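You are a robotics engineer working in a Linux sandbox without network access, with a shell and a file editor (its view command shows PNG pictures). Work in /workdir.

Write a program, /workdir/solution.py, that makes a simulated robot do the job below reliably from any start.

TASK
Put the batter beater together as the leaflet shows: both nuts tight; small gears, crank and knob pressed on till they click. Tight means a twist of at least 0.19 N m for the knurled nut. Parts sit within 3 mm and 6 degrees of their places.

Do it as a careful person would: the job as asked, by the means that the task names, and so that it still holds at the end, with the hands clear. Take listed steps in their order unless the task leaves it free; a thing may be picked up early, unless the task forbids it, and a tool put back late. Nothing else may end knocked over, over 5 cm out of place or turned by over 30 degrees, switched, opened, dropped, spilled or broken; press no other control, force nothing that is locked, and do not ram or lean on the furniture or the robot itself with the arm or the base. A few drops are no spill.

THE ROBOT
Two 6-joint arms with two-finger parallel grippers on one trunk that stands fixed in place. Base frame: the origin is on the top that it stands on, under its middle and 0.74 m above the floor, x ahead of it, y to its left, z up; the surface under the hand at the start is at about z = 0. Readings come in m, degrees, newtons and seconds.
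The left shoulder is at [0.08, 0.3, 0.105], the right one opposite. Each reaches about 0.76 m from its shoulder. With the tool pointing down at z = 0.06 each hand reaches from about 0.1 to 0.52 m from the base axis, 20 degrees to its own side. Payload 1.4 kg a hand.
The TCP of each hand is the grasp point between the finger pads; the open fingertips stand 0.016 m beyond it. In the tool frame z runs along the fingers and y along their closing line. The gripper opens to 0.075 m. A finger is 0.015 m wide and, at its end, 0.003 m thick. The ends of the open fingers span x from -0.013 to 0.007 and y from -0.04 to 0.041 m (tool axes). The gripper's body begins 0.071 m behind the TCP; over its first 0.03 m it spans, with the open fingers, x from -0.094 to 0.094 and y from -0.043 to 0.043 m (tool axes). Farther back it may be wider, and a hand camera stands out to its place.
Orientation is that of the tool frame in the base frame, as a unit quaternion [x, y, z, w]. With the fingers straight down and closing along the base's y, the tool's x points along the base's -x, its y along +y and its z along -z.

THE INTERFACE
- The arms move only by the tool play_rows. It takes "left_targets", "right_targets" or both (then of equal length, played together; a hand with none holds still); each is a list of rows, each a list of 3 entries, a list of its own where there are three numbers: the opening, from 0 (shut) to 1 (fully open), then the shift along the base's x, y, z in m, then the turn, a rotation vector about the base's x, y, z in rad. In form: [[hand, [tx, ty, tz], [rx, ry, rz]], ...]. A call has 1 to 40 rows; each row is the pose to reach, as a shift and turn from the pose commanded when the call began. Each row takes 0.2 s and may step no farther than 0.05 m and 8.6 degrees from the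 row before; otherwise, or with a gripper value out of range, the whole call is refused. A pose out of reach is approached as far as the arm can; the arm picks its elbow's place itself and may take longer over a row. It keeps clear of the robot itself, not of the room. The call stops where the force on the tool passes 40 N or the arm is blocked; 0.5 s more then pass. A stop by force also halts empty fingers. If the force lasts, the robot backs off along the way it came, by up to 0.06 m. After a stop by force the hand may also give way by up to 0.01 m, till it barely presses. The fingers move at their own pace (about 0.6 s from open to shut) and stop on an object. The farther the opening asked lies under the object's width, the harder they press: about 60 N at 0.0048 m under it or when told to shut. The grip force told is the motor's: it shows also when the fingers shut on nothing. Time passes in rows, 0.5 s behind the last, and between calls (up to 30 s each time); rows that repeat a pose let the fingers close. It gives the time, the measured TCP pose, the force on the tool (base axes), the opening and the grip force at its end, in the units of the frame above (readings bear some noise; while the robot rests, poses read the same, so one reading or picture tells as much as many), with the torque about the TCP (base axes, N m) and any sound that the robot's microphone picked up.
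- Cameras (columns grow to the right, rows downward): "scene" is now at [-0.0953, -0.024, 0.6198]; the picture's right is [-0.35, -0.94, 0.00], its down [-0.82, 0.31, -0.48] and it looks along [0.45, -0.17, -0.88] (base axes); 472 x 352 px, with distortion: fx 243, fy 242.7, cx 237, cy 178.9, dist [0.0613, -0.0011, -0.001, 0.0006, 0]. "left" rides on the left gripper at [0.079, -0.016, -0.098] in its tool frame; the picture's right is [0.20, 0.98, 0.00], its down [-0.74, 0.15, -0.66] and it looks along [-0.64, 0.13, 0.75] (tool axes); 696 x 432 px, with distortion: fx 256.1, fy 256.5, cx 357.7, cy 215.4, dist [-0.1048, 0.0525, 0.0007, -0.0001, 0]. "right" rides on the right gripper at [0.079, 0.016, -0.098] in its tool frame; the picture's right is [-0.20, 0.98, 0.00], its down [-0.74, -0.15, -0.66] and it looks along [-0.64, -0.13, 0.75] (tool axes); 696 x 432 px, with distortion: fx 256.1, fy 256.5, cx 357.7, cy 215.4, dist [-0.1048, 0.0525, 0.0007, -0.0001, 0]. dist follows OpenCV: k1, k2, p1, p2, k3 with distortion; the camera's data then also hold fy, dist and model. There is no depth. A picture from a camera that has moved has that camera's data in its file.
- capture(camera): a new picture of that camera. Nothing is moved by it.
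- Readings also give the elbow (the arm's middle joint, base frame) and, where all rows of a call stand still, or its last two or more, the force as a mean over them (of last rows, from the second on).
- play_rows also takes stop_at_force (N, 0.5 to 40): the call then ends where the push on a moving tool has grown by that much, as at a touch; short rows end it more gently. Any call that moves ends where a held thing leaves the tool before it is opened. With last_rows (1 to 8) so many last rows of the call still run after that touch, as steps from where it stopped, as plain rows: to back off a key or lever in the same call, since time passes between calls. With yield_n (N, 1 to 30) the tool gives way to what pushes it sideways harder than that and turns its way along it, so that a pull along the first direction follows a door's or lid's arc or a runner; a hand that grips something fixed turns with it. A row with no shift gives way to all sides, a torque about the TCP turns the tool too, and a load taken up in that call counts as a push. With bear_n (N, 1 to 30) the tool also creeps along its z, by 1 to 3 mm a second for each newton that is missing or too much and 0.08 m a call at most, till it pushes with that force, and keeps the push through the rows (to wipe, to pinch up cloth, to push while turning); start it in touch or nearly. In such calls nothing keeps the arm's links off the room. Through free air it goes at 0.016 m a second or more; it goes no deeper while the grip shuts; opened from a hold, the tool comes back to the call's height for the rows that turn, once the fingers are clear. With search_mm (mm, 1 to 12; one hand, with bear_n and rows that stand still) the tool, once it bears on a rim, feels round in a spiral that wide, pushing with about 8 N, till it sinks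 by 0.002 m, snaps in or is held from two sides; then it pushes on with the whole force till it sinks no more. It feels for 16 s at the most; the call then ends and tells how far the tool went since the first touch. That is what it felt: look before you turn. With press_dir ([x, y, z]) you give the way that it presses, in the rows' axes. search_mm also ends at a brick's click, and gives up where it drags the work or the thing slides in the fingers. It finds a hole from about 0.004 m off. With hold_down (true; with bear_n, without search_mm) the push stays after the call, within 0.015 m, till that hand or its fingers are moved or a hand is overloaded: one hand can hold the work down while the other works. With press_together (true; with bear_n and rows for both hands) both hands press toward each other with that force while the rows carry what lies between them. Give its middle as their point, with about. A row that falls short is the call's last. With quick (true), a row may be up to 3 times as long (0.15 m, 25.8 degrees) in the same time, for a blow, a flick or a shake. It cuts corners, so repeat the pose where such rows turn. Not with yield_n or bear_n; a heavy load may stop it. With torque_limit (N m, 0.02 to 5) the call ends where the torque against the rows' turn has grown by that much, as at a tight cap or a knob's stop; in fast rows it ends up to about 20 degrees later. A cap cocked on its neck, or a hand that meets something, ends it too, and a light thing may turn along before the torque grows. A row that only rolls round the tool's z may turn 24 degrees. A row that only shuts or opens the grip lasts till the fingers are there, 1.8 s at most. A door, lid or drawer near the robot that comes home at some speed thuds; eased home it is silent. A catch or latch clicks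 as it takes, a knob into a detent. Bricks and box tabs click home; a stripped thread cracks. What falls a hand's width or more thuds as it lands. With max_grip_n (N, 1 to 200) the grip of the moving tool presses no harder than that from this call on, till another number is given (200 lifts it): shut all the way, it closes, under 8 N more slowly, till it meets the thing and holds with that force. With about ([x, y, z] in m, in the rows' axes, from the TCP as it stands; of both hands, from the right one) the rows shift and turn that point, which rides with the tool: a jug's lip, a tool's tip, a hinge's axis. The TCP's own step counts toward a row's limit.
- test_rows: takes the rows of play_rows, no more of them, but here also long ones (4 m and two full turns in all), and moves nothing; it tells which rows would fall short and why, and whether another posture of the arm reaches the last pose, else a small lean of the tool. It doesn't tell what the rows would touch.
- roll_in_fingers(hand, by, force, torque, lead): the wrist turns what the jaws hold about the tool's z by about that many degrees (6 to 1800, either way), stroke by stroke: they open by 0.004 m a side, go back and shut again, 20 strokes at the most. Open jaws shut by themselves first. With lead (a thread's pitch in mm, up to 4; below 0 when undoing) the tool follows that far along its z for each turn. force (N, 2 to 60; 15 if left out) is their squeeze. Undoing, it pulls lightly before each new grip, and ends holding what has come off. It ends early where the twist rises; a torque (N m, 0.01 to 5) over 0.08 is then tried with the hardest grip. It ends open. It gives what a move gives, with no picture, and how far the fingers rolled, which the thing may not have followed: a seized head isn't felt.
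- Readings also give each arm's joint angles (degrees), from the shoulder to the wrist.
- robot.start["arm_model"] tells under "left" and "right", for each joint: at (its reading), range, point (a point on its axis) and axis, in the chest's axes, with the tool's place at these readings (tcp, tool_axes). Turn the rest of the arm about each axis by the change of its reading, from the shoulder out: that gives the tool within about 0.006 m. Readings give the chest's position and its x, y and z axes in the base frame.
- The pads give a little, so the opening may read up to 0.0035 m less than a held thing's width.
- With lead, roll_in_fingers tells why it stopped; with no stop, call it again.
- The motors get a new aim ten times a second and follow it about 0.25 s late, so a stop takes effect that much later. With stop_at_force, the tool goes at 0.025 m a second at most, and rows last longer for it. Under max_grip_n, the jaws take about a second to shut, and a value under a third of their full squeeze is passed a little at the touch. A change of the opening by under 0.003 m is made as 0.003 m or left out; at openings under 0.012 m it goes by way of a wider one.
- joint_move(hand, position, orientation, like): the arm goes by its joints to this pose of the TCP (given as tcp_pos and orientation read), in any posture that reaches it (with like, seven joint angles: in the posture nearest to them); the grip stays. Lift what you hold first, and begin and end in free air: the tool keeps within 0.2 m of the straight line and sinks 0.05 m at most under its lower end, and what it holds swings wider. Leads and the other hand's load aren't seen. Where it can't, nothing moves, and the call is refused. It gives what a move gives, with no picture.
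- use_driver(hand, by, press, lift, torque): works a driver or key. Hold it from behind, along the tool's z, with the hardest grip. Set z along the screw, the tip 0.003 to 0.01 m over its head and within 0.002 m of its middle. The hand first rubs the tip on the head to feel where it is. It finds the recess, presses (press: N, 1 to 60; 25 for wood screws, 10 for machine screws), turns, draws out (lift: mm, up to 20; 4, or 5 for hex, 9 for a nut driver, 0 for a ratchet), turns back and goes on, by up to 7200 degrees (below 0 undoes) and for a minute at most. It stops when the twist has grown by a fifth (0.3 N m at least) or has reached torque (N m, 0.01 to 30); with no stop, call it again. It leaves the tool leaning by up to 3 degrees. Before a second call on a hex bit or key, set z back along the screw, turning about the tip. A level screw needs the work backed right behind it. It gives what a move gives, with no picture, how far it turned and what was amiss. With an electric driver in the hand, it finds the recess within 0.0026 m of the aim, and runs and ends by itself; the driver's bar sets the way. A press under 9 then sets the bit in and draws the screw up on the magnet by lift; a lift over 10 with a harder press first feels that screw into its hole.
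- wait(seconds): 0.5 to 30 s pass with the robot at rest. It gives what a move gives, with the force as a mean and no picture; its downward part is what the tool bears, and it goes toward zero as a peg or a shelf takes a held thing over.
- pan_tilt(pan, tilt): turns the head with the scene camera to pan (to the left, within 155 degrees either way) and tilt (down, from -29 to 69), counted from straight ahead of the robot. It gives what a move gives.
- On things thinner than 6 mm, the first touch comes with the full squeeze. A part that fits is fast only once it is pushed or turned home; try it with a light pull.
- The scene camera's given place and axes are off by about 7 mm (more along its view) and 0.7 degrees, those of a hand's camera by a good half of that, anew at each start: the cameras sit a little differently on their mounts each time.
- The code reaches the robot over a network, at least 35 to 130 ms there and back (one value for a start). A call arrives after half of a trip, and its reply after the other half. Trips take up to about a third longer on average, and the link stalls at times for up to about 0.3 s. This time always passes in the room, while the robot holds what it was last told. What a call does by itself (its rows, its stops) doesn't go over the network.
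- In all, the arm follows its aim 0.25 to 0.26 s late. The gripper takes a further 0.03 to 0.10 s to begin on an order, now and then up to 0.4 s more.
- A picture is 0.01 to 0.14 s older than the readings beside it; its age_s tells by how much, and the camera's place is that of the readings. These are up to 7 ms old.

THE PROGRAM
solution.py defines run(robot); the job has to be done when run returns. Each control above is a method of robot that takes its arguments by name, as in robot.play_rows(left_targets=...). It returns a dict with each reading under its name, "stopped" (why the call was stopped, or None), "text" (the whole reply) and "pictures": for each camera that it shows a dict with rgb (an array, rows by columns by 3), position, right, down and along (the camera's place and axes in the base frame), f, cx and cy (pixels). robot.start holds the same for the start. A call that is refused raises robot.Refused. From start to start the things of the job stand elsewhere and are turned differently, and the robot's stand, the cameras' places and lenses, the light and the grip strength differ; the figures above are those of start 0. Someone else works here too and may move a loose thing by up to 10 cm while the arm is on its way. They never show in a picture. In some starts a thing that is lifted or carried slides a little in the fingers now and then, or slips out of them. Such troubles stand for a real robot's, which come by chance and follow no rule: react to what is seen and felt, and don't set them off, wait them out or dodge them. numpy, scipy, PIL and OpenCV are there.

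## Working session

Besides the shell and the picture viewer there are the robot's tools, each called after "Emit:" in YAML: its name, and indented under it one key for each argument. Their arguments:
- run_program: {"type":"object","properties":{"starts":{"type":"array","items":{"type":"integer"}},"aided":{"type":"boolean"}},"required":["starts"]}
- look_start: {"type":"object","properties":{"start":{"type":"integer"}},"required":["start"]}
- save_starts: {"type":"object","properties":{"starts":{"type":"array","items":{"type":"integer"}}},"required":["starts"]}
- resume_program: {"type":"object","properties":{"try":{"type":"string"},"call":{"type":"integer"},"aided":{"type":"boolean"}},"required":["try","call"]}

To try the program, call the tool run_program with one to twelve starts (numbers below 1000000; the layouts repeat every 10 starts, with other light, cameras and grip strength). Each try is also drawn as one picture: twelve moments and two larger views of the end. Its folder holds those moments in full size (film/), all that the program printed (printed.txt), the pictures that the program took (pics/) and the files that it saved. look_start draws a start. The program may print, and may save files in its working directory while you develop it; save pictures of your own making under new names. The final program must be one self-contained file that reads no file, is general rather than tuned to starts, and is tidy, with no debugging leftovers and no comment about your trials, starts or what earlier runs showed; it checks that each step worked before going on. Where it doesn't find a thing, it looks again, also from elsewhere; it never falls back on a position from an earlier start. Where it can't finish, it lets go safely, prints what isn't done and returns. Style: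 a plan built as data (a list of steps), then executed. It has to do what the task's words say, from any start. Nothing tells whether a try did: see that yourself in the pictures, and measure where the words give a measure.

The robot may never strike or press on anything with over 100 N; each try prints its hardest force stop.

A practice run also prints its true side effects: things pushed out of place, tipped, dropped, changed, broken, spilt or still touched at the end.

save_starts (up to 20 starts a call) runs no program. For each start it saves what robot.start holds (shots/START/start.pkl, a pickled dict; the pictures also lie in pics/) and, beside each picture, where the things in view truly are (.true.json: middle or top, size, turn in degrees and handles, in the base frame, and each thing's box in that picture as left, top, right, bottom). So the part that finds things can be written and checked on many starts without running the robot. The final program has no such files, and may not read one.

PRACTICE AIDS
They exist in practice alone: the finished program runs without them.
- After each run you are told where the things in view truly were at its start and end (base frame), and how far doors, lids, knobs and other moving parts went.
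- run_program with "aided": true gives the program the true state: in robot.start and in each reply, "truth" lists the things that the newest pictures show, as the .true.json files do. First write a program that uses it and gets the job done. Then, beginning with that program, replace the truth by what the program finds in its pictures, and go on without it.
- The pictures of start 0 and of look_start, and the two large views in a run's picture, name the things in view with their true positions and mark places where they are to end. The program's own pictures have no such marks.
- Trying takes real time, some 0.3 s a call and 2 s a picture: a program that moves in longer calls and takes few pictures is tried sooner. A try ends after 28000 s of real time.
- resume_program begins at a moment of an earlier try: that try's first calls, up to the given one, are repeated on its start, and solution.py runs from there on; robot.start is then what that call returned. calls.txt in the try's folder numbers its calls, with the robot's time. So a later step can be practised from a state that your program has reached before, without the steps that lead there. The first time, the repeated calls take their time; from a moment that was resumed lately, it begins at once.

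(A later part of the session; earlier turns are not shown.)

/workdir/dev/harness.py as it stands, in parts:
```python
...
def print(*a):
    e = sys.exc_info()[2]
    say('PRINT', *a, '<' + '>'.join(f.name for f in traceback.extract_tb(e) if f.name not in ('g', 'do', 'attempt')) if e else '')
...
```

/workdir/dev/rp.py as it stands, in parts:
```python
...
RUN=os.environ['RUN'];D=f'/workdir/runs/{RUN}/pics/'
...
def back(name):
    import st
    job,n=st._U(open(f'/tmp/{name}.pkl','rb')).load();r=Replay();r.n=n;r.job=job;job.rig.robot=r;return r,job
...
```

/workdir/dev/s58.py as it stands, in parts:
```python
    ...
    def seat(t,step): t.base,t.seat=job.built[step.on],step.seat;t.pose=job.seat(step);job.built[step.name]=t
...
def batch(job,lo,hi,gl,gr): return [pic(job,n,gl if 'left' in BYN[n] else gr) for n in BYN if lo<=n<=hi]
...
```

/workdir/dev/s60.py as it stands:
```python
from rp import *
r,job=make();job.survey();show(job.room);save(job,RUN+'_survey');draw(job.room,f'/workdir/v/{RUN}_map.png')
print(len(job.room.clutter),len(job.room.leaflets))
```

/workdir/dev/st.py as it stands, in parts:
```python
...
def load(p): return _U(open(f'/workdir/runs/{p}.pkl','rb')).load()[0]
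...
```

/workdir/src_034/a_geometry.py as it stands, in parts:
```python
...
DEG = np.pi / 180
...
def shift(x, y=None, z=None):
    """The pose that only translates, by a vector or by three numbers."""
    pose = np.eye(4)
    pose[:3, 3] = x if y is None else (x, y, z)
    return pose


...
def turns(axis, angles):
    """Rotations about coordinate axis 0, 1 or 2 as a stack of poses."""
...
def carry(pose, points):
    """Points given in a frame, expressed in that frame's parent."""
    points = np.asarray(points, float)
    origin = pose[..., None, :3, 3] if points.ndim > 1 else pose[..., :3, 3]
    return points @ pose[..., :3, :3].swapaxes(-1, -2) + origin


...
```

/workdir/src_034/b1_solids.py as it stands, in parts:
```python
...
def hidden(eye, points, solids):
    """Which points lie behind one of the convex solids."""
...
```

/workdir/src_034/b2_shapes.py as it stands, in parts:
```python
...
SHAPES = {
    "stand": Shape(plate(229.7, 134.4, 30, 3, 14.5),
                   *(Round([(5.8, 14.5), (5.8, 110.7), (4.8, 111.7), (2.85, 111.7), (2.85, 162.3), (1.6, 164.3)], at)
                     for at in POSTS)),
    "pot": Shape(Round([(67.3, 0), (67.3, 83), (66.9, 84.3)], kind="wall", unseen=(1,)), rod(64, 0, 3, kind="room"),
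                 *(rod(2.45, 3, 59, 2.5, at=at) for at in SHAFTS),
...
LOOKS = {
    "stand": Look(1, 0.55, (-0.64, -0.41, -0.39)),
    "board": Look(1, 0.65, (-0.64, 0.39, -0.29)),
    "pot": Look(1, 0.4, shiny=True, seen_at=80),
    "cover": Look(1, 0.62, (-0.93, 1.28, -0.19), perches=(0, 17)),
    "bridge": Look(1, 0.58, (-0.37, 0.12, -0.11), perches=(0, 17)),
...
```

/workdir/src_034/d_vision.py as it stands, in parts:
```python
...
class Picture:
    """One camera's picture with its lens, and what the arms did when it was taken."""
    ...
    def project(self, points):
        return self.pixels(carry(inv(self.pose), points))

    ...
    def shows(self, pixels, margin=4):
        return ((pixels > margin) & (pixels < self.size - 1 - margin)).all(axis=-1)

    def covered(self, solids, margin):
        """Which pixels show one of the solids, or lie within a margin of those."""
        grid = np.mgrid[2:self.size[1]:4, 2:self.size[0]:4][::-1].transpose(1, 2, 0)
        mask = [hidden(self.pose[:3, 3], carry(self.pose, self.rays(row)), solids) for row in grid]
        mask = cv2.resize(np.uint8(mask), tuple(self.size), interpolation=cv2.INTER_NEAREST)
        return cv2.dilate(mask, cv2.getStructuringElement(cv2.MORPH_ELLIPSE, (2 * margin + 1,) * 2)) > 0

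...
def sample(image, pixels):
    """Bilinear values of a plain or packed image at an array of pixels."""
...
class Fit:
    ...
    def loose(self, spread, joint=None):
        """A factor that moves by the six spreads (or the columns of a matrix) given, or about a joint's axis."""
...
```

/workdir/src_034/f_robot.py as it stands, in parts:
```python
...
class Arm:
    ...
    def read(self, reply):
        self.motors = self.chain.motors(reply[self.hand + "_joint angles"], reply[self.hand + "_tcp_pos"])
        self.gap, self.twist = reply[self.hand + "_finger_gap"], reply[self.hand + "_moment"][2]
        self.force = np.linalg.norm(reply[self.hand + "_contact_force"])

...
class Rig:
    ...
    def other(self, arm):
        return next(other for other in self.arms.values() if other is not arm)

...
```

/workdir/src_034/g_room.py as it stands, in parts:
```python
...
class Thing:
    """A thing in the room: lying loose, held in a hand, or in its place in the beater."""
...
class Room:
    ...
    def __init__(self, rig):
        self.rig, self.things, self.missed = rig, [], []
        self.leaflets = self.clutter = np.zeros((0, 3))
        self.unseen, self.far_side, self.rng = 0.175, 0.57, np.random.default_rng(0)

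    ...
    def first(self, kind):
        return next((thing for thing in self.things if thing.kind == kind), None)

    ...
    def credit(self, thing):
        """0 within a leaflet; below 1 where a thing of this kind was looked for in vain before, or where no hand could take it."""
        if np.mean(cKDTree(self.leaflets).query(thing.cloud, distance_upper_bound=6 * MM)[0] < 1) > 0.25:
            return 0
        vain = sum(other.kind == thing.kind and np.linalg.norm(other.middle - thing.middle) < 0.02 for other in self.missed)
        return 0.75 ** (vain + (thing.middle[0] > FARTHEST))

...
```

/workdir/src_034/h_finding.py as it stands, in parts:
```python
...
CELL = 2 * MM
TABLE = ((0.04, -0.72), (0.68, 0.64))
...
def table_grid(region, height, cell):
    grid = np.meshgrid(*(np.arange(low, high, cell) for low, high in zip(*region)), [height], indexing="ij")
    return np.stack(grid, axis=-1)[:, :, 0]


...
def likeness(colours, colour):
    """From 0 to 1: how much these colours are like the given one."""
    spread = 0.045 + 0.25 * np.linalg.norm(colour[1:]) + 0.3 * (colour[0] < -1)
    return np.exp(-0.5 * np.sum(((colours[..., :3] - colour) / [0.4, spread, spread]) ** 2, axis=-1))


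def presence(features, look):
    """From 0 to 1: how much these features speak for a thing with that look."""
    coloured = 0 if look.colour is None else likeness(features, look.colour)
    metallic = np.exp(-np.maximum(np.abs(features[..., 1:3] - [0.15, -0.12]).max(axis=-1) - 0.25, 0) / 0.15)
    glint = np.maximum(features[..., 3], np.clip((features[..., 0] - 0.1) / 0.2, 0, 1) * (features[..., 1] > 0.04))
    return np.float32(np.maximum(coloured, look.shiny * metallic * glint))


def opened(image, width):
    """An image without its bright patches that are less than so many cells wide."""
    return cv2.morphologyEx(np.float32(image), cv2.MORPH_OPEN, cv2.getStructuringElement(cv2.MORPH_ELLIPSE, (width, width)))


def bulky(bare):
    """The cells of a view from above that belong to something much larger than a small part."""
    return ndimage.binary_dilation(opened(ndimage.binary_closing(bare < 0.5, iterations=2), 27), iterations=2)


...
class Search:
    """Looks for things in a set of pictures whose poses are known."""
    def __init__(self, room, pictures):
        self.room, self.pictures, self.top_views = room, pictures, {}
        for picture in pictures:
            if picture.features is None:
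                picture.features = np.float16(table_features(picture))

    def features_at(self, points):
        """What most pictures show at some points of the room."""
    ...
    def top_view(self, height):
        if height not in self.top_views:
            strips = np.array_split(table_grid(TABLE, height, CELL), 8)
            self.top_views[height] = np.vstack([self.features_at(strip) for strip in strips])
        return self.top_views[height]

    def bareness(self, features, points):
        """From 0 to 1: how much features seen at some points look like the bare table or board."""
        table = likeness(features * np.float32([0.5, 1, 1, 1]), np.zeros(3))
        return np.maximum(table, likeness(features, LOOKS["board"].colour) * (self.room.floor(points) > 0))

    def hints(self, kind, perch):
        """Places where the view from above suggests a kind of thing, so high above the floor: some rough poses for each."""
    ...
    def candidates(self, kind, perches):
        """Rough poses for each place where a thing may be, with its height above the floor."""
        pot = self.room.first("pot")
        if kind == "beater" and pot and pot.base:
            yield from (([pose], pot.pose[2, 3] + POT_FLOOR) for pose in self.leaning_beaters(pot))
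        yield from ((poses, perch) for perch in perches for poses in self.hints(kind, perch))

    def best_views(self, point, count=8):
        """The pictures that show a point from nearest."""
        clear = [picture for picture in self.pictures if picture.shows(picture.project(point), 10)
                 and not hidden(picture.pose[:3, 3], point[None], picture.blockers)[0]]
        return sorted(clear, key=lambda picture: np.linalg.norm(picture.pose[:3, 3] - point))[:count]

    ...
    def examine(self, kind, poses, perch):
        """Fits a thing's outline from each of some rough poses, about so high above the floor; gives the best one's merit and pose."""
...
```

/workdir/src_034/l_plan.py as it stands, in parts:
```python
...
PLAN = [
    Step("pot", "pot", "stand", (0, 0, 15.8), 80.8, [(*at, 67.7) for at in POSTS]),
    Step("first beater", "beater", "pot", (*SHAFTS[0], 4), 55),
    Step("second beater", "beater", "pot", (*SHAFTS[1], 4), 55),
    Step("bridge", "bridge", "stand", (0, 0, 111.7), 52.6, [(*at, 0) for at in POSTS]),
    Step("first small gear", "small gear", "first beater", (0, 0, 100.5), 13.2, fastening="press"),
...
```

View /workdir/v/037_start60_map.png

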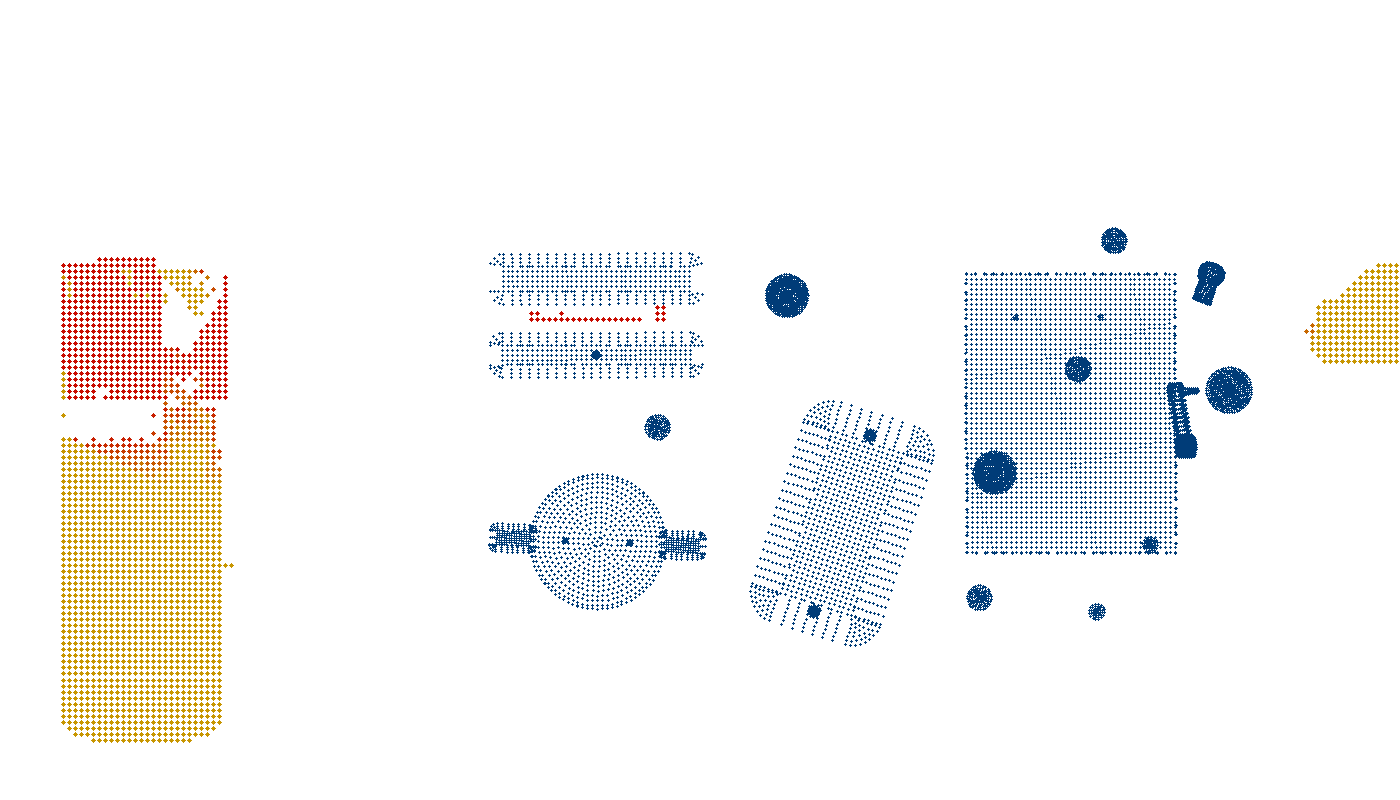

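```bash
cd /workdir; cat > dev/s60b.py <<'E'
from s58 import *
import sys
def state60():
    r,job=back(RUN+'_survey');room=job.room;job.built['stand']=room.first('stand')
    for step in PLAN[:12]:
        t=room.loose(step.kind)[0];t.base,t.seat=job.built[step.on],step.seat;t.pose=job.seat(step);job.built[step.name]=t
    c=room.first('crank');room.things.remove(c);room.missed.append(c)
    return job
if __name__=='__main__':
    job=state60();room=job.room
    lo,hi=map(int,sys.argv[1:3])
    pics=batch(job,lo,hi,.033,.033);S=Search(room,pics);print(len(pics))
    T=np.array([0.276,-0.572,0.009])
    print('views',[(p.camera if hasattr(p,'camera') else '',round(np.linalg.norm(p.pose[:3,3]-T),2)) for p in S.best_views(T)])
    t0=time.time()
    for poses in S.hints('crank',0):
        m=carry(poses[0],SHAPES['crank'].middle)
        if np.linalg.norm((m-T)[:2])<0.05:
            merit,pose=S.examine('crank',poses,0);print('  near',mm(m),round(merit,2),mm(carry(pose,SHAPES['crank'].middle)),np.round(pose[2,:3],2))
        else: print('hint',mm(m))
    v=S.top_view(LOOKS['crank'].seen_at);grid=table_grid(TABLE,LOOKS['crank'].seen_at,CELL);look=LOOKS['crank']
    signs=presence(np.dstack([v[...,:3],opened(v[...,3],7)]),look);bare=S.bareness(v,grid)
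    im=np.vstack([signs[::-1,::-1],bare[::-1,::-1],bulky(bare)[::-1,::-1]])
    cv2.imwrite(f'/workdir/v/c60_{lo}.png',np.uint8(255*im));print(TABLE,time.time()-t0)
E
export RUN=037_start60; dev/py dev/s60b.py 763 819 > /tmp/a.txt 2>&1 & dev/py dev/s60b.py 882 936 > /tmp/b.txt 2>&1; wait; cat /tmp/a.txt /tmp/b.txt; sed -n 1,54p src/h_finding.py
```

```text
18
views [('right', np.float64(0.43)), ('left', np.float64(0.52)), ('left', np.float64(0.53)), ('right', np.float64(0.75))]
hint [176. 474.   0.]
hint [ 450. -600.    0.]
hint [ 462. -598.    0.]
hint [ 386. -248.    0.]
hint [210. 474.   0.]
  near [ 308. -558.    0.] 0.29 [ 319.3 -558.7   10.5] [-0.01 -0.04  1.  ]
hint [184. 478.   0.]
  near [ 290. -546.    0.] 0.34 [ 278.1 -556.2   11.5] [-0.04  0.04  1.  ]
hint [ 322. -524.    0.]
  near [ 300. -560.    0.] 0.32 [ 293.  -576.3   14.2] [0.09 0.   1.  ]
hint [ 310. -520.    0.]
hint [ 450. -472.    0.]
hint [ 484. -472.    0.]
hint [198. 502.   0.]
hint [ 464. -582.    0.]
hint [176. 474.   0.]
hint [ 502. -454.    0.]
hint [ 440. -608.    0.]
hint [ 510. -380.    0.]
hint [ 376. -252.    0.]
hint [ 510. -354.    0.]
hint [ 462. -610.    0.]
hint [ 488. -474.    0.]
hint [ 474. -598.    0.]
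((0.04, -0.72), (0.68, 0.64)) 7.517704725265503
18
views [('right', np.float64(0.31)), ('left', np.float64(0.82))]
hint [230. -40.   0.]
hint [142. 276.   0.]
hint [138. 306.   0.]
hint [134. 316.   0.]
hint [148. 294.   0.]
hint [408. 392.   0.]
hint [ 48. 508.   0.]
hint [136. 314.   0.]
hint [198. 322.   0.]
hint [162. 328.   0.]
hint [210. 324.   0.]
hint [144. 272.   0.]
hint [388. 396.   0.]
hint [192. 310.   0.]
hint [144. 260.   0.]
hint [150. 232.   0.]
hint [234. -42.   0.]
hint [204. 310.   0.]
hint [ 648. -152.    0.]
hint [156. 254.   0.]
hint [368. 398.   0.]
hint [268. 386.   0.]
hint [192. 290.   0.]
hint [120. 226.   0.]
((0.04, -0.72), (0.68, 0.64)) 3.6463005542755127


# ---------------------------------------------------------------- finding things on the table

CELL = 2 * MM
TABLE = ((0.04, -0.72), (0.68, 0.64))
SHAFT_MARKS = np.outer(np.linspace(0.025, 0.11, 7), Z)


def table_grid(region, height, cell):
    grid = np.meshgrid(*(np.arange(low, high, cell) for low, high in zip(*region)), [height], indexing="ij")
    return np.stack(grid, axis=-1)[:, :, 0]


def table_features(picture):
    """For each pixel: its colour against the table's, and how near it is to an edge; nothing where the robot is."""
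    logs = np.log(cv2.GaussianBlur(picture.rgb.astype(np.float32), (0, 0), 0.7) + 4)
    colours = np.dstack([logs.mean(axis=2), logs[..., 0] - logs[..., 1], logs[..., 2] - logs[..., 1]])
    softer = np.log(np.exp(logs) + 8)
    slope = np.sqrt(sum(cv2.Scharr(softer, -1, dx, 1 - dx) ** 2 for dx in (0, 1)).sum(axis=2)) / 32
    features = np.dstack([colours, cv2.GaussianBlur(np.clip((slope - 0.02) / 0.06, 0, 1), (0, 0), 1.5)])
    features[picture.covered(picture.blockers, 8)] = np.nan
    pixels = picture.project(table_grid(((0.08, -0.65), (0.6, 0.5)), 0, 0.008).reshape(-1, 3))
    seen = sample(features, pixels[picture.shows(pixels)])[:, :3]
    seen = seen[(np.abs(seen[:, 1:] - [-0.11, 0.03]) < 0.13).all(axis=1)]
    if len(seen) < 100:
        return np.full_like(features, np.nan)
    table = np.median(seen, axis=0)
    for _ in range(5):
        table = np.average(seen, axis=0, weights=np.exp(-0.5 * np.sum(((seen - table) / [0.4, 0.03, 0.03]) ** 2, axis=1)))
    return features - np.float32([*table, 0])


def likeness(colours, colour):
    """From 0 to 1: how much these colours are like the given one."""
    spread = 0.045 + 0.25 * np.linalg.norm(colour[1:]) + 0.3 * (colour[0] < -1)
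    return np.exp(-0.5 * np.sum(((colours[..., :3] - colour) / [0.4, spread, spread]) ** 2, axis=-1))


def presence(features, look):
    """From 0 to 1: how much these features speak for a thing with that look."""
    coloured = 0 if look.colour is None else likeness(features, look.colour)
    metallic = np.exp(-np.maximum(np.abs(features[..., 1:3] - [0.15, -0.12]).max(axis=-1) - 0.25, 0) / 0.15)
    glint = np.maximum(features[..., 3], np.clip((features[..., 0] - 0.1) / 0.2, 0, 1) * (features[..., 1] > 0.04))
    return np.float32(np.maximum(coloured, look.shiny * metallic * glint))


def opened(image, width):
    """An image without its bright patches that are less than so many cells wide."""
    return cv2.morphologyEx(np.float32(image), cv2.MORPH_OPEN, cv2.getStructuringElement(cv2.MORPH_ELLIPSE, (width, width)))


def bulky(bare):
    """The cells of a view from above that belong to something much larger than a small part."""
```

```bash
cd /workdir; cat > dev/s60c.py <<'E'
from s60b import *
job=state60();T=np.array([0.276,-0.572,0.009]);ims=[]
for n in [n for n in BYN if (793<=n<=819 or 855<=n<=876) and 'right' in BYN[n]]:
    p=pic(job,n,.033);px=p.project(T);im=cv2.imread(BYN[n])
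    print(n,mm(p.pose[:3,3]),np.round(p.pose[:3,2],2),np.round(px),p.shows(px,10),hidden(p.pose[:3,3],T[None],p.blockers)[0],round(np.linalg.norm(p.pose[:3,3]-T),2))
    if np.isfinite(px).all() and np.abs(px).max()<5000: cv2.circle(im,tuple(int(a) for a in px),25,(0,0,255),2)
    cv2.putText(im,str(n),(10,30),0,1,(0,255,255),2);ims.append(cv2.resize(im,None,fx=.55,fy=.55))
while len(ims)%4: ims.append(0*ims[0])
cv2.imwrite('/workdir/v/m60.png',np.vstack([np.hstack(ims[k:k+4]) for k in range(0,len(ims),4)]))
E
RUN=037_start60 dev/py dev/s60c.py
```

```text
793 [ 13.5 -62.2 252.7] [ 0.76  0.25 -0.6 ] [-369.  177.] False True 0.62
796 [332.5 139.6 239.2] [ 0.59 -0.7  -0.39] [188. 355.] True False 0.75
799 [ 231.2 -351.2  232. ] [ 0.86 -0.09 -0.51] [ 150. -149.] False False 0.32
802 [ 225.5 -560.3  224.6] [ 0.83  0.12 -0.55] [438.  -8.] False False 0.22
806 [ 435.6 -468.5  241.5] [-0.42 -0.48 -0.77] [313. 222.] True True 0.3
809 [ 252.1 -251.9  301.2] [ 0.56 -0.09 -0.83] [157. 415.] True False 0.43
813 [ 389.9 -402.3  155.9] [ 0.18  0.91 -0.37] [-1000. -1000.] False False 0.25
816 [ 414.8 -404.8  167.8] [ 0.14  0.87 -0.48] [-1000. -1000.] False False 0.27
819 [ 268.3 -260.   167.6] [ 0.67 -0.18 -0.72] [-137.  362.] False False 0.35
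855 [   8.7 -134.7  230.4] [ 0.66 -0.12 -0.74] [121. 287.] True True 0.56
858 [ 324.1 -241.2  270.6] [ 0.42  0.84 -0.34] [-1000. -1000.] False False 0.42
861 [ 336.  -453.4  266.4] [ 0.52  0.73 -0.44] [-1000. -1000.] False False 0.29
864 [ 250.3 -626.   264.6] [ 0.76  0.48 -0.44] [627.  27.] True False 0.26
867 [  21.8 -460.7  257.5] [ 0.77 -0.23 -0.59] [337. 187.] True False 0.37
870 [ 211.8 -196.8  293.7] [ 0.27 -0.42 -0.87] [332. 344.] True True 0.48
873 [159.5 333.3 207.9] [ 0.61  0.32 -0.72] [-1000. -1000.] False False 0.93
876 [176.1 248.8 221.7] [ 0.5   0.51 -0.7 ] [-1000. -1000.] False False 0.85
```

View /workdir/v/m60.png

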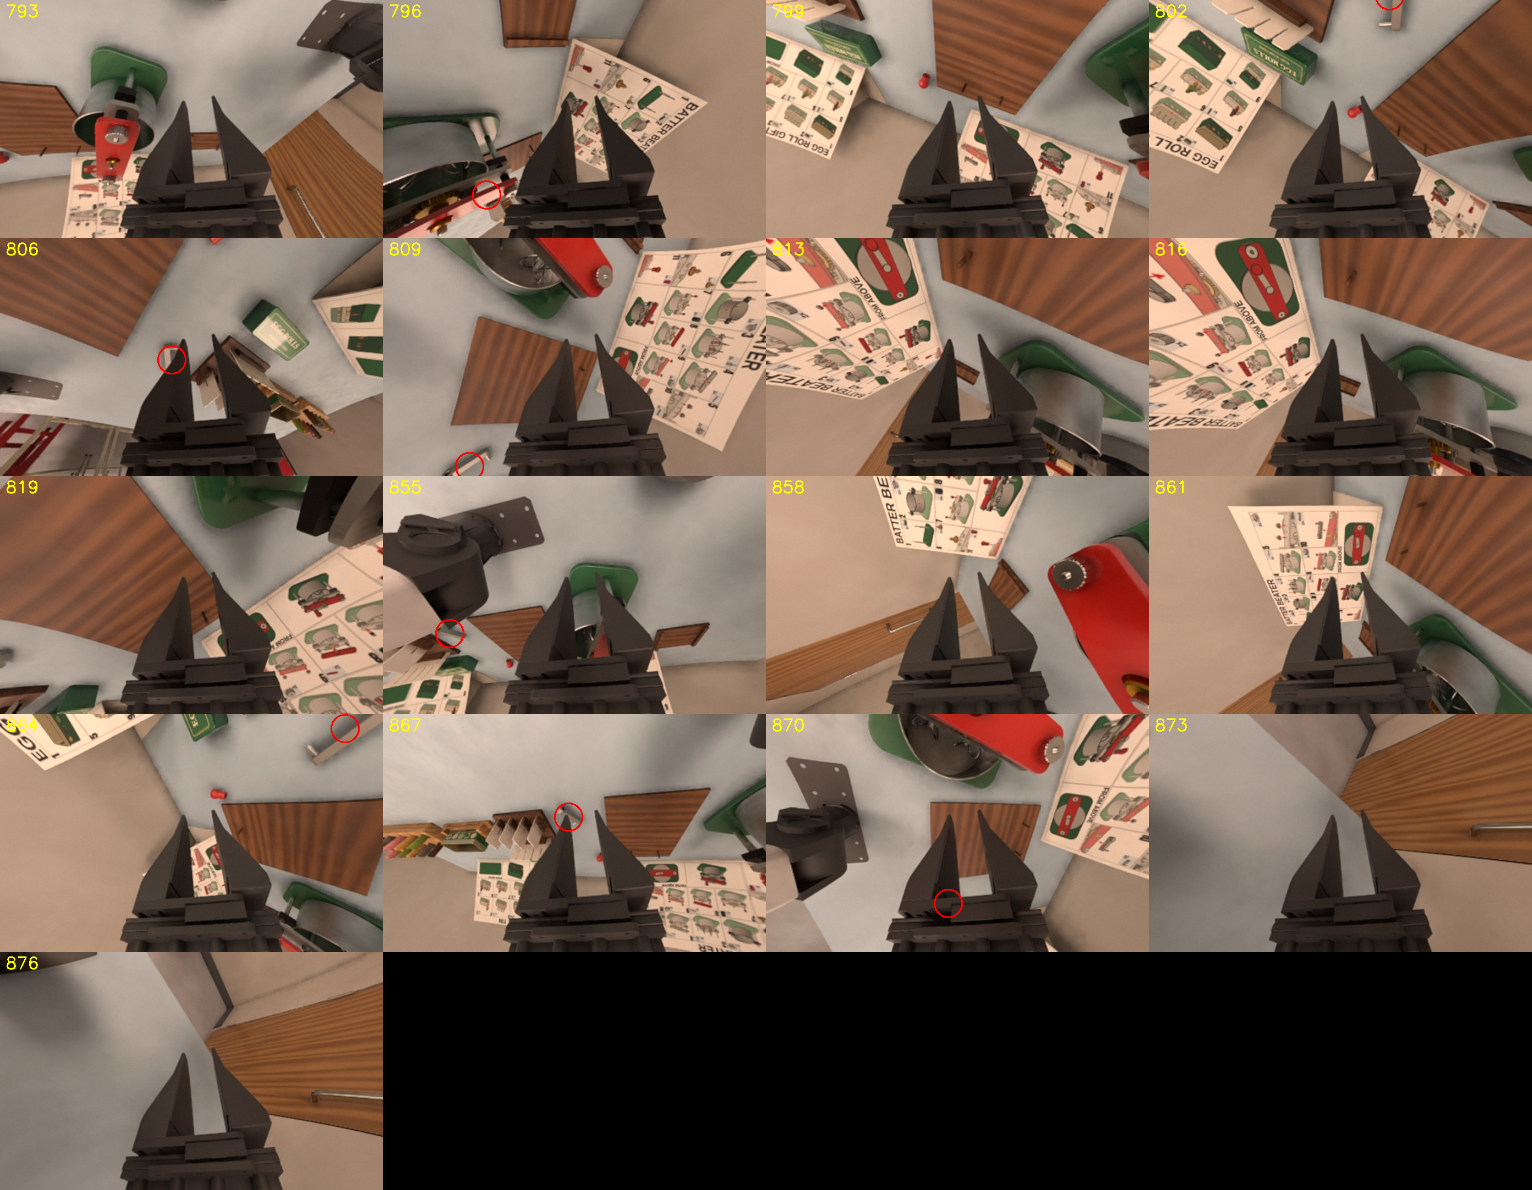

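```bash
cd /workdir; cat > dev/s60d.py <<'E'
from s60b import *
T=np.array([0.276,-0.572,0.009])
def test(name,job,pics,perches=(0,)):
    room=job.room;S=Search(room,pics);t0=time.time();out=[]
    for poses,perch in S.candidates('crank',perches):
        merit,pose=S.examine('crank',poses,perch);t=Thing('crank',pose);out.append((round(merit*room.credit(t),2),round(merit,2),mm(t.middle).tolist(),np.linalg.norm(t.middle-T)<0.012))
        if out[-1][0]>0.92: break
    print(name,len(pics),[round(np.linalg.norm(p.pose[:3,3]-T),2) for p in S.best_views(T)],round(time.time()-t0),'s')
    for o in sorted(out,reverse=True)[:3]: print('    ',o)
    print('   true:',[o for o in out if o[3]],flush=True)
if sys.argv[1]=='a':
    r,job=back(RUN+'_survey');room=job.room;c=room.first('crank');room.things.remove(c)
    pics=[pic(job,n,.075) for n in sorted(BYN) if n<75 and 'scene' not in BYN[n]][:22]
    print([n for n in sorted(BYN) if n<80])
    test('survey',job,pics)
else:
    job=state60();test('1+2',job,batch(job,763,876,.033,.033))
E
export RUN=037_start60; timeout 100 dev/py dev/s60d.py a > /tmp/a.txt 2>&1 & timeout 100 dev/py dev/s60d.py b > /tmp/b.txt 2>&1; wait; cat /tmp/a.txt /tmp/b.txt; grep -n "class Picture" -A42 src/d_vision.py; grep -n '"crank"' src/b2_shapes.py src/g_room.py
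```

```text
[11, 13, 16, 18, 21, 23, 26, 28, 30, 33, 35, 42, 44, 46, 49, 51, 54, 56, 59, 61, 63, 66, 70, 72, 74, 79]
survey 22 [np.float64(0.35), np.float64(0.35), np.float64(0.41), np.float64(0.49), np.float64(0.65), np.float64(0.75), np.float64(0.84)] 38 s
     (np.float64(0.66), np.float64(0.66), [519.8, -368.7, 17.3], np.False_)
     (np.float64(0.54), np.float64(0.54), [412.5, -248.9, 10.7], np.False_)
     (np.float64(0.54), np.float64(0.54), [402.4, -248.5, 8.1], np.False_)
   true: []
1+2 35 [np.float64(0.26), np.float64(0.37), np.float64(0.43), np.float64(0.52), np.float64(0.53), np.float64(0.75), np.float64(0.84)] 43 s
     (np.float64(0.49), np.float64(0.49), [442.4, -467.1, 20.4], np.False_)
     (np.float64(0.47), np.float64(0.47), [76.0, 359.2, 15.3], np.False_)
     (np.float64(0.39), np.float64(0.39), [514.5, -387.6, 22.6], np.False_)
   true: []
5:class Picture:
6-    """One camera's picture with its lens, and what the arms did when it was taken."""
7-
8-    def __init__(self, camera, data):
9-        self.camera, self.joints, self.gaps = camera, {}, {}
10-        self.rgb = np.asarray(data["rgb"], np.uint8)
11-        self.size = np.array(self.rgb.shape[1::-1])
12-        self.focal = np.array([data["f"], data.get("fy", data["f"])])
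13-        self.centre = np.array([data["cx"], data["cy"]])
14-        self.lens = np.array(data.get("dist", np.zeros(5)), float)
15-        self.pose = shift(data["position"])
16-        self.pose[:3, :3] = Rotation.from_matrix(np.c_[data["right"], data["down"], data["along"]]).as_matrix()
17-        self.slopes = self.features = None
18-        self.blockers = np.zeros((0, FACES, 4))
19-
20-    def pixels(self, local):
21-        """Pixels of points given in the camera's frame; points out of its sight land outside."""
22-        flat = local[..., :2] / np.maximum(local[..., 2:], 1e-3)
23-        flat = flat / np.maximum(1, np.linalg.norm(flat, axis=-1, keepdims=True) / 2)
24-        a, b = flat[..., 0], flat[..., 1]
25-        k1, k2, p1, p2, k3 = self.lens
26-        square = a * a + b * b
27-        scale = 1 + square * (k1 + square * (k2 + square * k3))
28-        bent = [a * scale + 2 * p1 * a * b + p2 * (square + 2 * a * a),
29-                b * scale + p1 * (square + 2 * b * b) + 2 * p2 * a * b]
30-        return np.where(local[..., 2:] > 0.01, np.stack(bent, axis=-1) * self.focal + self.centre, -1e3)
31-
32-    def project(self, points):
33-        return self.pixels(carry(inv(self.pose), points))
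34-
35-    def rays(self, pixels):
36-        """Directions in the camera's frame, with a depth of one."""
37-        matrix = np.array([[self.focal[0], 0, self.centre[0]], [0, self.focal[1], self.centre[1]], [0, 0, 1]])
38-        flat = cv2.undistortPointsIter(np.array(pixels, float).reshape(-1, 1, 2), matrix, self.lens, None, None,
39-                                       (cv2.TERM_CRITERIA_COUNT, 15, 0))[:, 0]
40-        return np.c_[flat, np.ones(len(flat))]
41-
42-    def shows(self, pixels, margin=4):
43-        return ((pixels > margin) & (pixels < self.size - 1 - margin)).all(axis=-1)
44-
45-    def covered(self, solids, margin):
46-        """Which pixels show one of the solids, or lie within a margin of those."""
47-        grid = np.mgrid[2:self.size[1]:4, 2:self.size[0]:4][::-1].transpose(1, 2, 0)
src/b2_shapes.py:39:    "crank": Shape(rod(10.7, 0, 13.3), plate(62, 14, 6, 0, 11.1, (35, 0)), rod(2.9, 11.1, 29.8, 1, at=CRANK_PIN),
src/b2_shapes.py:91:    "crank": Look(1, 0.4, (-0.25, 0.08, -0.06), (UPRIGHT, ON_SIDE, (-90, 0, 0)), shiny=True),
```

```bash
cd /workdir; cat > dev/s60e.py <<'E'
from s60b import *
T=np.array([0.276,-0.572,0.009])
def maps(name,job,pics):
    S=Search(job.room,pics);look=LOOKS['crank']
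    v=S.top_view(look.seen_at);grid=table_grid(TABLE,look.seen_at,CELL)
    signs=presence(np.dstack([v[...,:3],opened(v[...,3],7)]),look);bare=S.bareness(v,grid)
    cnt=sum(np.isfinite(sample(np.float32(p.features),p.project(grid).reshape(-1,2))[:,0]).reshape(grid.shape[:2])&p.shows(p.project(grid))&((p.pose[:3,3]-grid)[...,2]>0.33*np.linalg.norm(p.pose[:3,3]-grid,axis=-1)) for p in pics)
    im=np.vstack([np.hstack([signs[::-1,::-1],bare[::-1,::-1]]),np.hstack([bulky(bare)[::-1,::-1],np.clip(cnt/8,0,1)[::-1,::-1]])])
    im=cv2.cvtColor(np.uint8(255*im),cv2.COLOR_GRAY2BGR)
    u,w=int((0.64-T[1])/CELL),int((0.68-T[0])/CELL)
    for a in (0,1):
        for b in (0,1): cv2.circle(im,(u+a*680,w+b*320),24,(0,0,255),1)
    cv2.imwrite(f'/workdir/v/e60_{name}.png',im)
    for rest in look.rests:
        poses=[shift(T*[1,1,0])@turns(2,a*DEG)@rest@shift(-SHAPES['crank'].middle) for a in (34,214)]
        merit,pose=S.examine('crank',poses,0);print(name,round(merit,2),mm(carry(pose,SHAPES['crank'].middle)),np.round(pose[:3,0],2),np.round(pose[2,:3],2))
    print([np.round(S.features_at(T[None]),2)])
if sys.argv[1]=='a':
    r,job=back(RUN+'_survey');room=job.room;c=room.first('crank');room.things.remove(c)
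    maps('survey',job,[pic(job,n,.075) for n in sorted(BYN) if n<75 and 'scene' not in BYN[n]][:22])
else:
    job=state60();maps('pool',job,batch(job,763,876,.033,.033))
E
export RUN=037_start60; timeout 100 dev/py dev/s60e.py a > /tmp/a.txt 2>&1 & timeout 100 dev/py dev/s60e.py b > /tmp/b.txt 2>&1; wait; cat /tmp/a.txt /tmp/b.txt; python3 -c "
import cv2,numpy as np
cv2.imwrite('/workdir/v/e60.png',np.vstack([cv2.imread('/workdir/v/e60_%s.png'%n) for n in ('survey','pool')]))"
```

```text
survey 0.55 [ 269.9 -563.3   17.7] [ 0.82  0.57 -0.07] [-0.07 -0.12  0.99]
survey 0.75 [ 275.1 -572.9    8.3] [ 0.82  0.57 -0.06] [-0.06  1.   -0.01]
survey 0.63 [ 274.9 -573.4    8.2] [-0.82 -0.56  0.1 ] [ 0.1  -0.99  0.01]
[array([[ 0.,  0., -0.,  0.]], dtype=float32)]
pool 0.52 [ 272.2 -564.5   17.2] [ 0.83  0.55 -0.04] [-0.04  0.18  0.98]
pool 0.62 [ 275.  -570.6    7.8] [ 0.82  0.57 -0.02] [-0.02  0.99 -0.11]
pool 0.42 [ 274.  -571.3    8.1] [-0.84 -0.55  0.04] [ 0.04 -0.99 -0.11]
[array([[-0.,  0., -0.,  0.]], dtype=float32)]
```

View /workdir/v/e60.png

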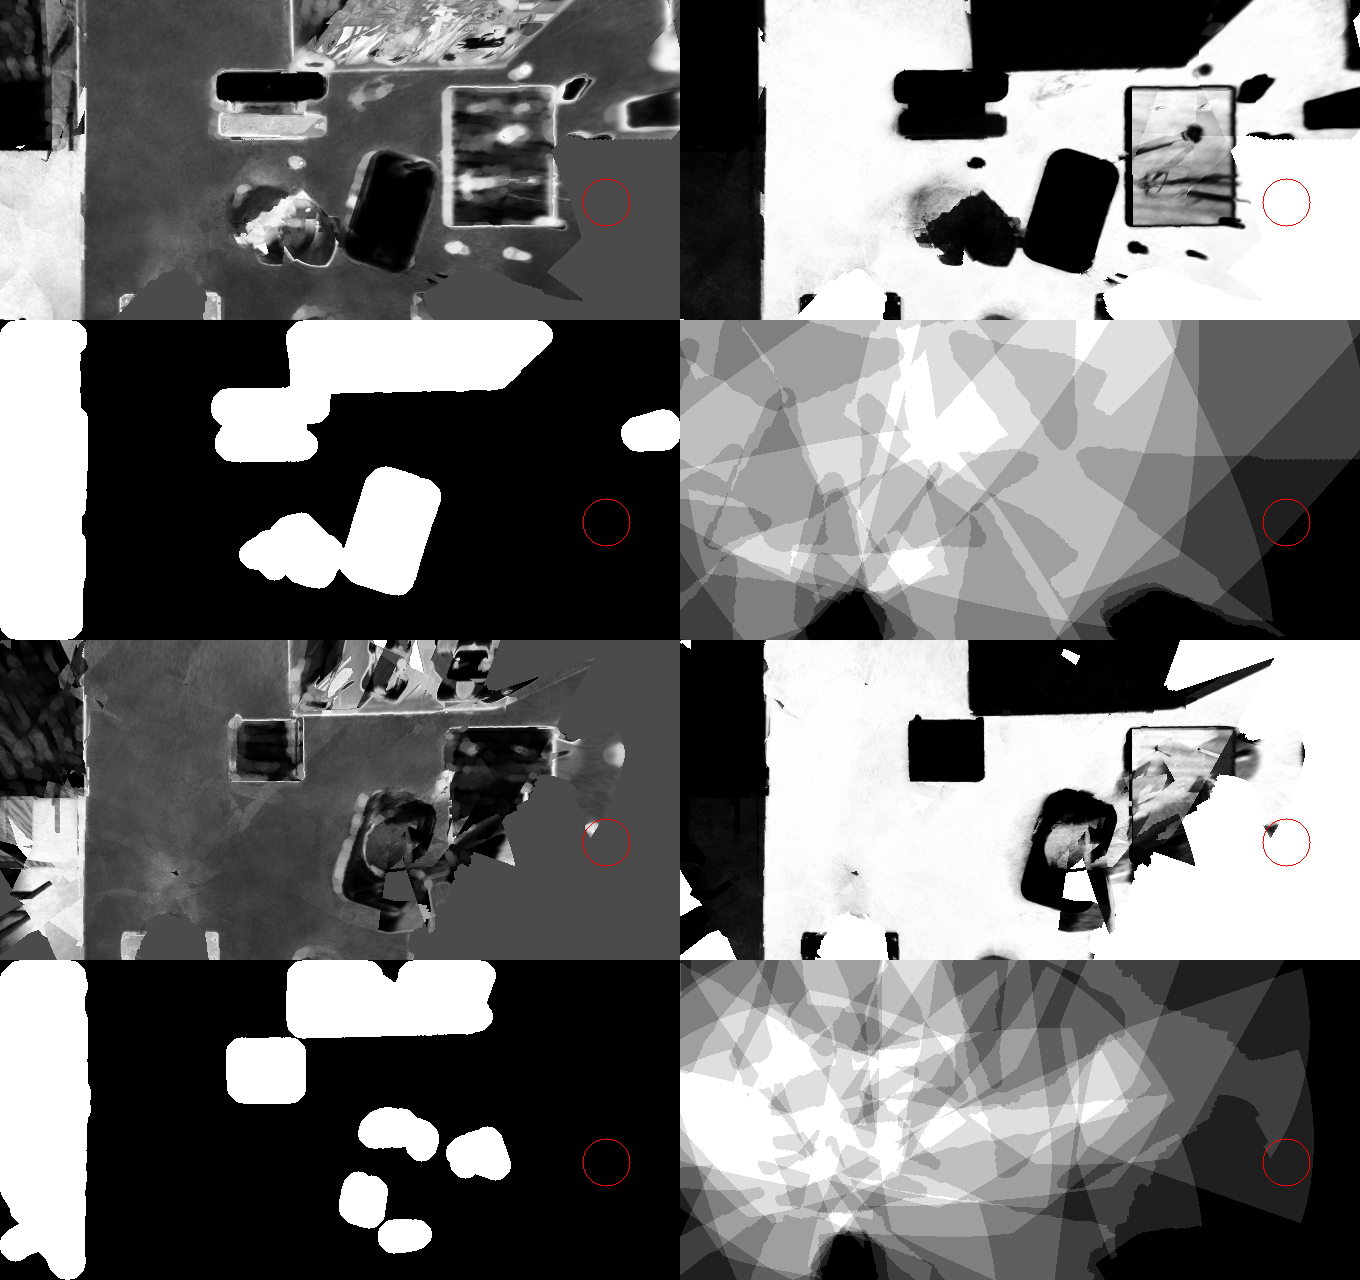

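```bash
cd /workdir; cat > dev/cast.py <<'E'
from st import *
import json,cv2,os
def data(f):
    d=json.load(open(f[:-4]+'.json'));d['rgb']=np.ascontiguousarray(cv2.imread(f)[...,::-1]);return d
GRID=table_grid(((0.08, -0.65), (0.6, 0.5)), 0, 0.008).reshape(-1, 3)
for run in sorted(glob.glob('/workdir/runs/03[2-7]_start*')):
    if '036' in run: continue
    fs=sorted((f for f in glob.glob(run+'/pics/*.png') if '/000_' not in f),key=lambda f:int(os.path.basename(f).split('_')[0]))[:25]
    line=os.path.basename(run)
    for cam in ('left','right','scene'):
        al=[];ok=[]
        for f in fs:
            if cam in os.path.basename(f):
                p=Picture(cam,data(f));px=p.project(GRID);px=px[p.shows(px)].astype(int)
                logs=np.log(cv2.GaussianBlur(p.rgb.astype(np.float32),(0,0),.7)+4)[px[:,1],px[:,0]]
                c=np.c_[logs.mean(1),logs[:,0]-logs[:,1],logs[:,2]-logs[:,1]];al.append(c[c[:,0]>4.2])
                ok.append((np.abs(c[:,1:]-[-0.11,0.03])<0.13).all(1)[c[:,0]>4.2].sum())
        if not al: continue
        a=np.vstack(al);H,x,y=np.histogram2d(a[:,1],a[:,2],100,[[-.5,.5]]*2);H=ndimage.gaussian_filter(H,1);i,j=np.unravel_index(H.argmax(),H.shape)
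        line+=f' | {cam} {x[i]+.005:6.2f} {y[j]+.005:6.2f} n<100:{sum(o<100 for o in ok)}'
    print(line,flush=True)
E
timeout 120 dev/py dev/cast.py; sed -n 76,94p src/b2_shapes.py
```

```text
032_start48 | left  -0.07  -0.03 n<100:0 | right  -0.01  -0.10 n<100:1 | scene  -0.06  -0.02 n<100:0
032_start49 | left  -0.06  -0.07 n<100:0 | right  -0.07  -0.07 n<100:0 | scene  -0.08  -0.04 n<100:0
032_start50 | left  -0.04  -0.02 n<100:0 | right  -0.04  -0.02 n<100:0 | scene  -0.08  -0.02 n<100:0
032_start51 | left  -0.10   0.01 n<100:0 | right  -0.11   0.01 n<100:0 | scene  -0.12   0.01 n<100:0
032_start52 | left  -0.14   0.05 n<100:0 | right  -0.09   0.02 n<100:0 | scene  -0.10   0.03 n<100:0
033_start53 | left  -0.02  -0.08 n<100:0 | right  -0.08  -0.04 n<100:0 | scene  -0.07  -0.03 n<100:0
033_start54 | left  -0.10   0.01 n<100:0 | right  -0.12   0.01 n<100:0 | scene  -0.14  -0.01 n<100:0
033_start55 | left  -0.12   0.04 n<100:0 | right  -0.15   0.08 n<100:0 | scene  -0.11   0.05 n<100:0
033_start56 | left  -0.12   0.06 n<100:0 | right  -0.14   0.04 n<100:0 | scene  -0.15   0.04 n<100:0
033_start57 | left  -0.12   0.06 n<100:0 | right  -0.20   0.08 n<100:0 | scene  -0.09   0.04 n<100:0
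033_start58 | left  -0.10   0.02 n<100:0 | right  -0.11   0.02 n<100:0 | scene  -0.07  -0.02 n<100:0
033_start59 | left  -0.06  -0.02 n<100:0 | right  -0.08  -0.01 n<100:0 | scene  -0.09  -0.01 n<100:0
037_start60 | left  -0.08  -0.02 n<100:0 | right   0.07  -0.08 n<100:11 | scene  -0.10  -0.01 n<100:0
037_start61 | left  -0.10   0.02 n<100:0 | right  -0.12   0.04 n<100:0 | scene  -0.10   0.01 n<100:0
037_start62 | left  -0.03  -0.03 n<100:0 | right  -0.08  -0.02 n<100:0 | scene  -0.09   0.01 n<100:0
037_start63 | left  -0.10  -0.01 n<100:0 | right  -0.12  -0.02 n<100:0 | scene  -0.07  -0.07 n<100:0
037_start64 | left  -0.08  -0.01 n<100:0 | right  -0.09   0.05 n<100:0 | scene  -0.10   0.04 n<100:0
037_start65 | left  -0.15   0.07 n<100:0 | right  -0.08   0.04 n<100:0 | scene  -0.12   0.05 n<100:0
037_start66 | left  -0.11   0.03 n<100:0 | right  -0.14   0.02 n<100:0 | scene  -0.08  -0.01 n<100:0
037_start67 | left  -0.08  -0.01 n<100:0 | right  -0.10   0.02 n<100:0 | scene  -0.09   0.03 n<100:0
037_start68 | left  -0.08  -0.03 n<100:0 | right  -0.08  -0.03 n<100:0 | scene  -0.08  -0.04 n<100:0

BLACK = (-1.57, 0.05, -0.04)
UPRIGHT, OVERTURNED, ON_SIDE = (0, 0, 0), (180, 0, 0), (90, 0, 0)
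LOOKS = {
    "stand": Look(1, 0.55, (-0.64, -0.41, -0.39)),
    "board": Look(1, 0.65, (-0.64, 0.39, -0.29)),
    "pot": Look(1, 0.4, shiny=True, seen_at=80),
    "cover": Look(1, 0.62, (-0.93, 1.28, -0.19), perches=(0, 17)),
    "bridge": Look(1, 0.58, (-0.37, 0.12, -0.11), perches=(0, 17)),
    "drive gear": Look(1, 0.37, (-0.94, 0.43, -1.26), (UPRIGHT, (112, 0, 0))),
    "knob": Look(1, 0.42, (-0.75, 1.06, -0.13), (UPRIGHT, (82, 0, 0))),
    "sleeve": Look(2, 0.48, BLACK, (UPRIGHT, ON_SIDE)),
    "small gear": Look(2, 0.54, (0, 0.12, -0.125), (UPRIGHT, OVERTURNED, (117, 0, 0))),
    "nut": Look(2, 0.55, (-0.2, 0.1, -0.07), (UPRIGHT, ON_SIDE), shiny=True),
    "beater": Look(2, 0.4, None, (UPRIGHT, (103, 0, 0)), shiny=True),
    "crank": Look(1, 0.4, (-0.25, 0.08, -0.06), (UPRIGHT, ON_SIDE, (-90, 0, 0)), shiny=True),
}
LARGE = ("stand", "board", "pot", "cover", "bridge")
SMALL = tuple(kind for kind in LOOKS if kind not in LARGE)
```

```bash
cd /workdir; grep -n "\.rgb" src/*.py; cat > /tmp/e61.py <<'E'
from ed import sub
import re
f='/workdir/src/h_finding.py';s=open(f).read()
a=s.index('def table_features(picture):');b=s.index('def likeness(')
s=s[:a]+'''def plain_features(picture):
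    """For each pixel: its colour, and how near it is to an edge; nothing where the robot is. Also the colours met on the table."""
    logs = np.log(cv2.GaussianBlur(picture.rgb.astype(np.float32), (0, 0), 0.7) + 4)
    colours = np.dstack([logs.mean(axis=2), logs[..., 0] - logs[..., 1], logs[..., 2] - logs[..., 1]])
    softer = np.log(np.exp(logs) + 8)
    slope = np.sqrt(sum(cv2.Scharr(softer, -1, dx, 1 - dx) ** 2 for dx in (0, 1)).sum(axis=2)) / 32
    features = np.dstack([colours, cv2.GaussianBlur(np.clip((slope - 0.02) / 0.06, 0, 1), (0, 0), 1.5)])
    features[picture.covered(picture.blockers, 8)] = np.nan
    pixels = picture.project(table_grid(((0.08, -0.65), (0.6, 0.5)), 0, 0.008).reshape(-1, 3))
    pixels = pixels[picture.shows(pixels)]
    return features, sample(features, pixels)[:, :3] if len(pixels) else np.zeros((0, 3))


def table_tint(pictures):
    """The table's tint under one camera's colour cast: the commonest that its pictures show there."""
    tints = np.vstack([plain_features(picture)[1] for picture in pictures])[:, 1:]
    edges = np.linspace(-0.5, 0.5, 101)
    counts = ndimage.gaussian_filter(np.histogram2d(*tints[np.isfinite(tints).all(axis=1)].T, [edges, edges])[0], 1.5)
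    return edges[list(np.unravel_index(counts.argmax(), counts.shape))] + 0.005


def table_features(picture, tint):
    """A picture's features, with the colours taken against the table's; nothing if it shows too little of the table."""
    features, seen = plain_features(picture)
    seen = seen[(np.abs(seen[:, 1:] - tint) < 0.1).all(axis=1)]
    if len(seen) < 100:
        return np.full_like(features, np.nan)
    table = np.median(seen, axis=0)
    for _ in range(5):
        table = np.average(seen, axis=0, weights=np.exp(-0.5 * np.sum(((seen - table) / [0.4, 0.03, 0.03]) ** 2, axis=1)))
    return features - np.float32([*table, 0])


'''+s[b:]
old='''            if picture.features is None:
                picture.features = np.float16(table_features(picture))
'''
new='''            if picture.camera not in room.tints:
                room.tints[picture.camera] = table_tint(other for other in pictures if other.camera == picture.camera)
            if picture.features is None:
                picture.features = np.float16(table_features(picture, room.tints[picture.camera]))
'''
assert old in s;s=s.replace(old,new);open(f,'w').write(s)
f='/workdir/src/g_room.py';s=open(f).read()
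old='self.rig, self.things, self.missed = rig, [], []';assert old in s
s=s.replace(old,'self.rig, self.things, self.missed, self.tints = rig, [], [], {}');open(f,'w').write(s)
E
dev/py /tmp/e61.py; grep -n "def sample" -A12 src/*.py | cut -c1-170; sed -i 's/^print(len(job.room.clutter).*/print(len(job.room.clutter),len(job.room.leaflets),job.room.tints)/' dev/s60.py
```

```text
src/d_vision.py:10:        self.rgb = np.asarray(data["rgb"], np.uint8)
src/d_vision.py:11:        self.size = np.array(self.rgb.shape[1::-1])
src/d_vision.py:55:            image = cv2.GaussianBlur(self.rgb.astype(np.float32), (0, 0), 0.6)
src/e_calibration.py:12:            points, found = sift.detectAndCompute(cv2.cvtColor(picture.rgb, cv2.COLOR_RGB2GRAY), np.uint8(~mask))
src/h_finding.py:17:    logs = np.log(cv2.GaussianBlur(picture.rgb.astype(np.float32), (0, 0), 0.7) + 4)
src/d_vision.py:91:def sample(image, pixels):
src/d_vision.py-92-    """Bilinear values of a plain or packed image at an array of pixels."""
src/d_vision.py-93-    flat = pixels.reshape(-1, 2).astype(np.float32)
src/d_vision.py-94-    grid = np.vstack([flat, np.zeros((-len(flat) % 1024, 2), np.float32)]).reshape(-1, 1024, 2)
src/d_vision.py-95-    values = cv2.remap(image, grid, None, cv2.INTER_LINEAR) if len(flat) else image[:0]
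src/d_vision.py-96-    values = np.float32(values) / 64 if image.dtype == np.int16 else values
src/d_vision.py-97-    return values.reshape((-1,) + image.shape[2:])[:len(flat)].reshape(pixels.shape[:-1] + image.shape[2:])
src/d_vision.py-98-
src/d_vision.py-99-
src/d_vision.py-100-class Fit:
src/d_vision.py-101-    """Finds the poses of cameras and things that best explain the edges in some pictures.
src/d_vision.py-102-
src/d_vision.py-103-    A frame is a list of factors: fixed poses, and small motions that are linear in the unknowns.
```

Emit:
save_starts:
  starts: [48,61,62,63,64,65,68]

```text
shots/48: start.pkl, pics/000_scene.true.json, pics/000_right.true.json, pics/000_left.true.json
shots/61: start.pkl, pics/000_scene.true.json, pics/000_right.true.json, pics/000_left.true.json
shots/62: start.pkl, pics/000_scene.true.json, pics/000_right.true.json, pics/000_left.true.json
shots/63: start.pkl, pics/000_scene.true.json, pics/000_right.true.json, pics/000_left.true.json
shots/64: start.pkl, pics/000_scene.true.json, pics/000_right.true.json, pics/000_left.true.json
shots/65: start.pkl, pics/000_scene.true.json, pics/000_right.true.json, pics/000_left.true.json
shots/68: start.pkl, pics/000_scene.true.json, pics/000_right.true.json, pics/000_left.true.json
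```

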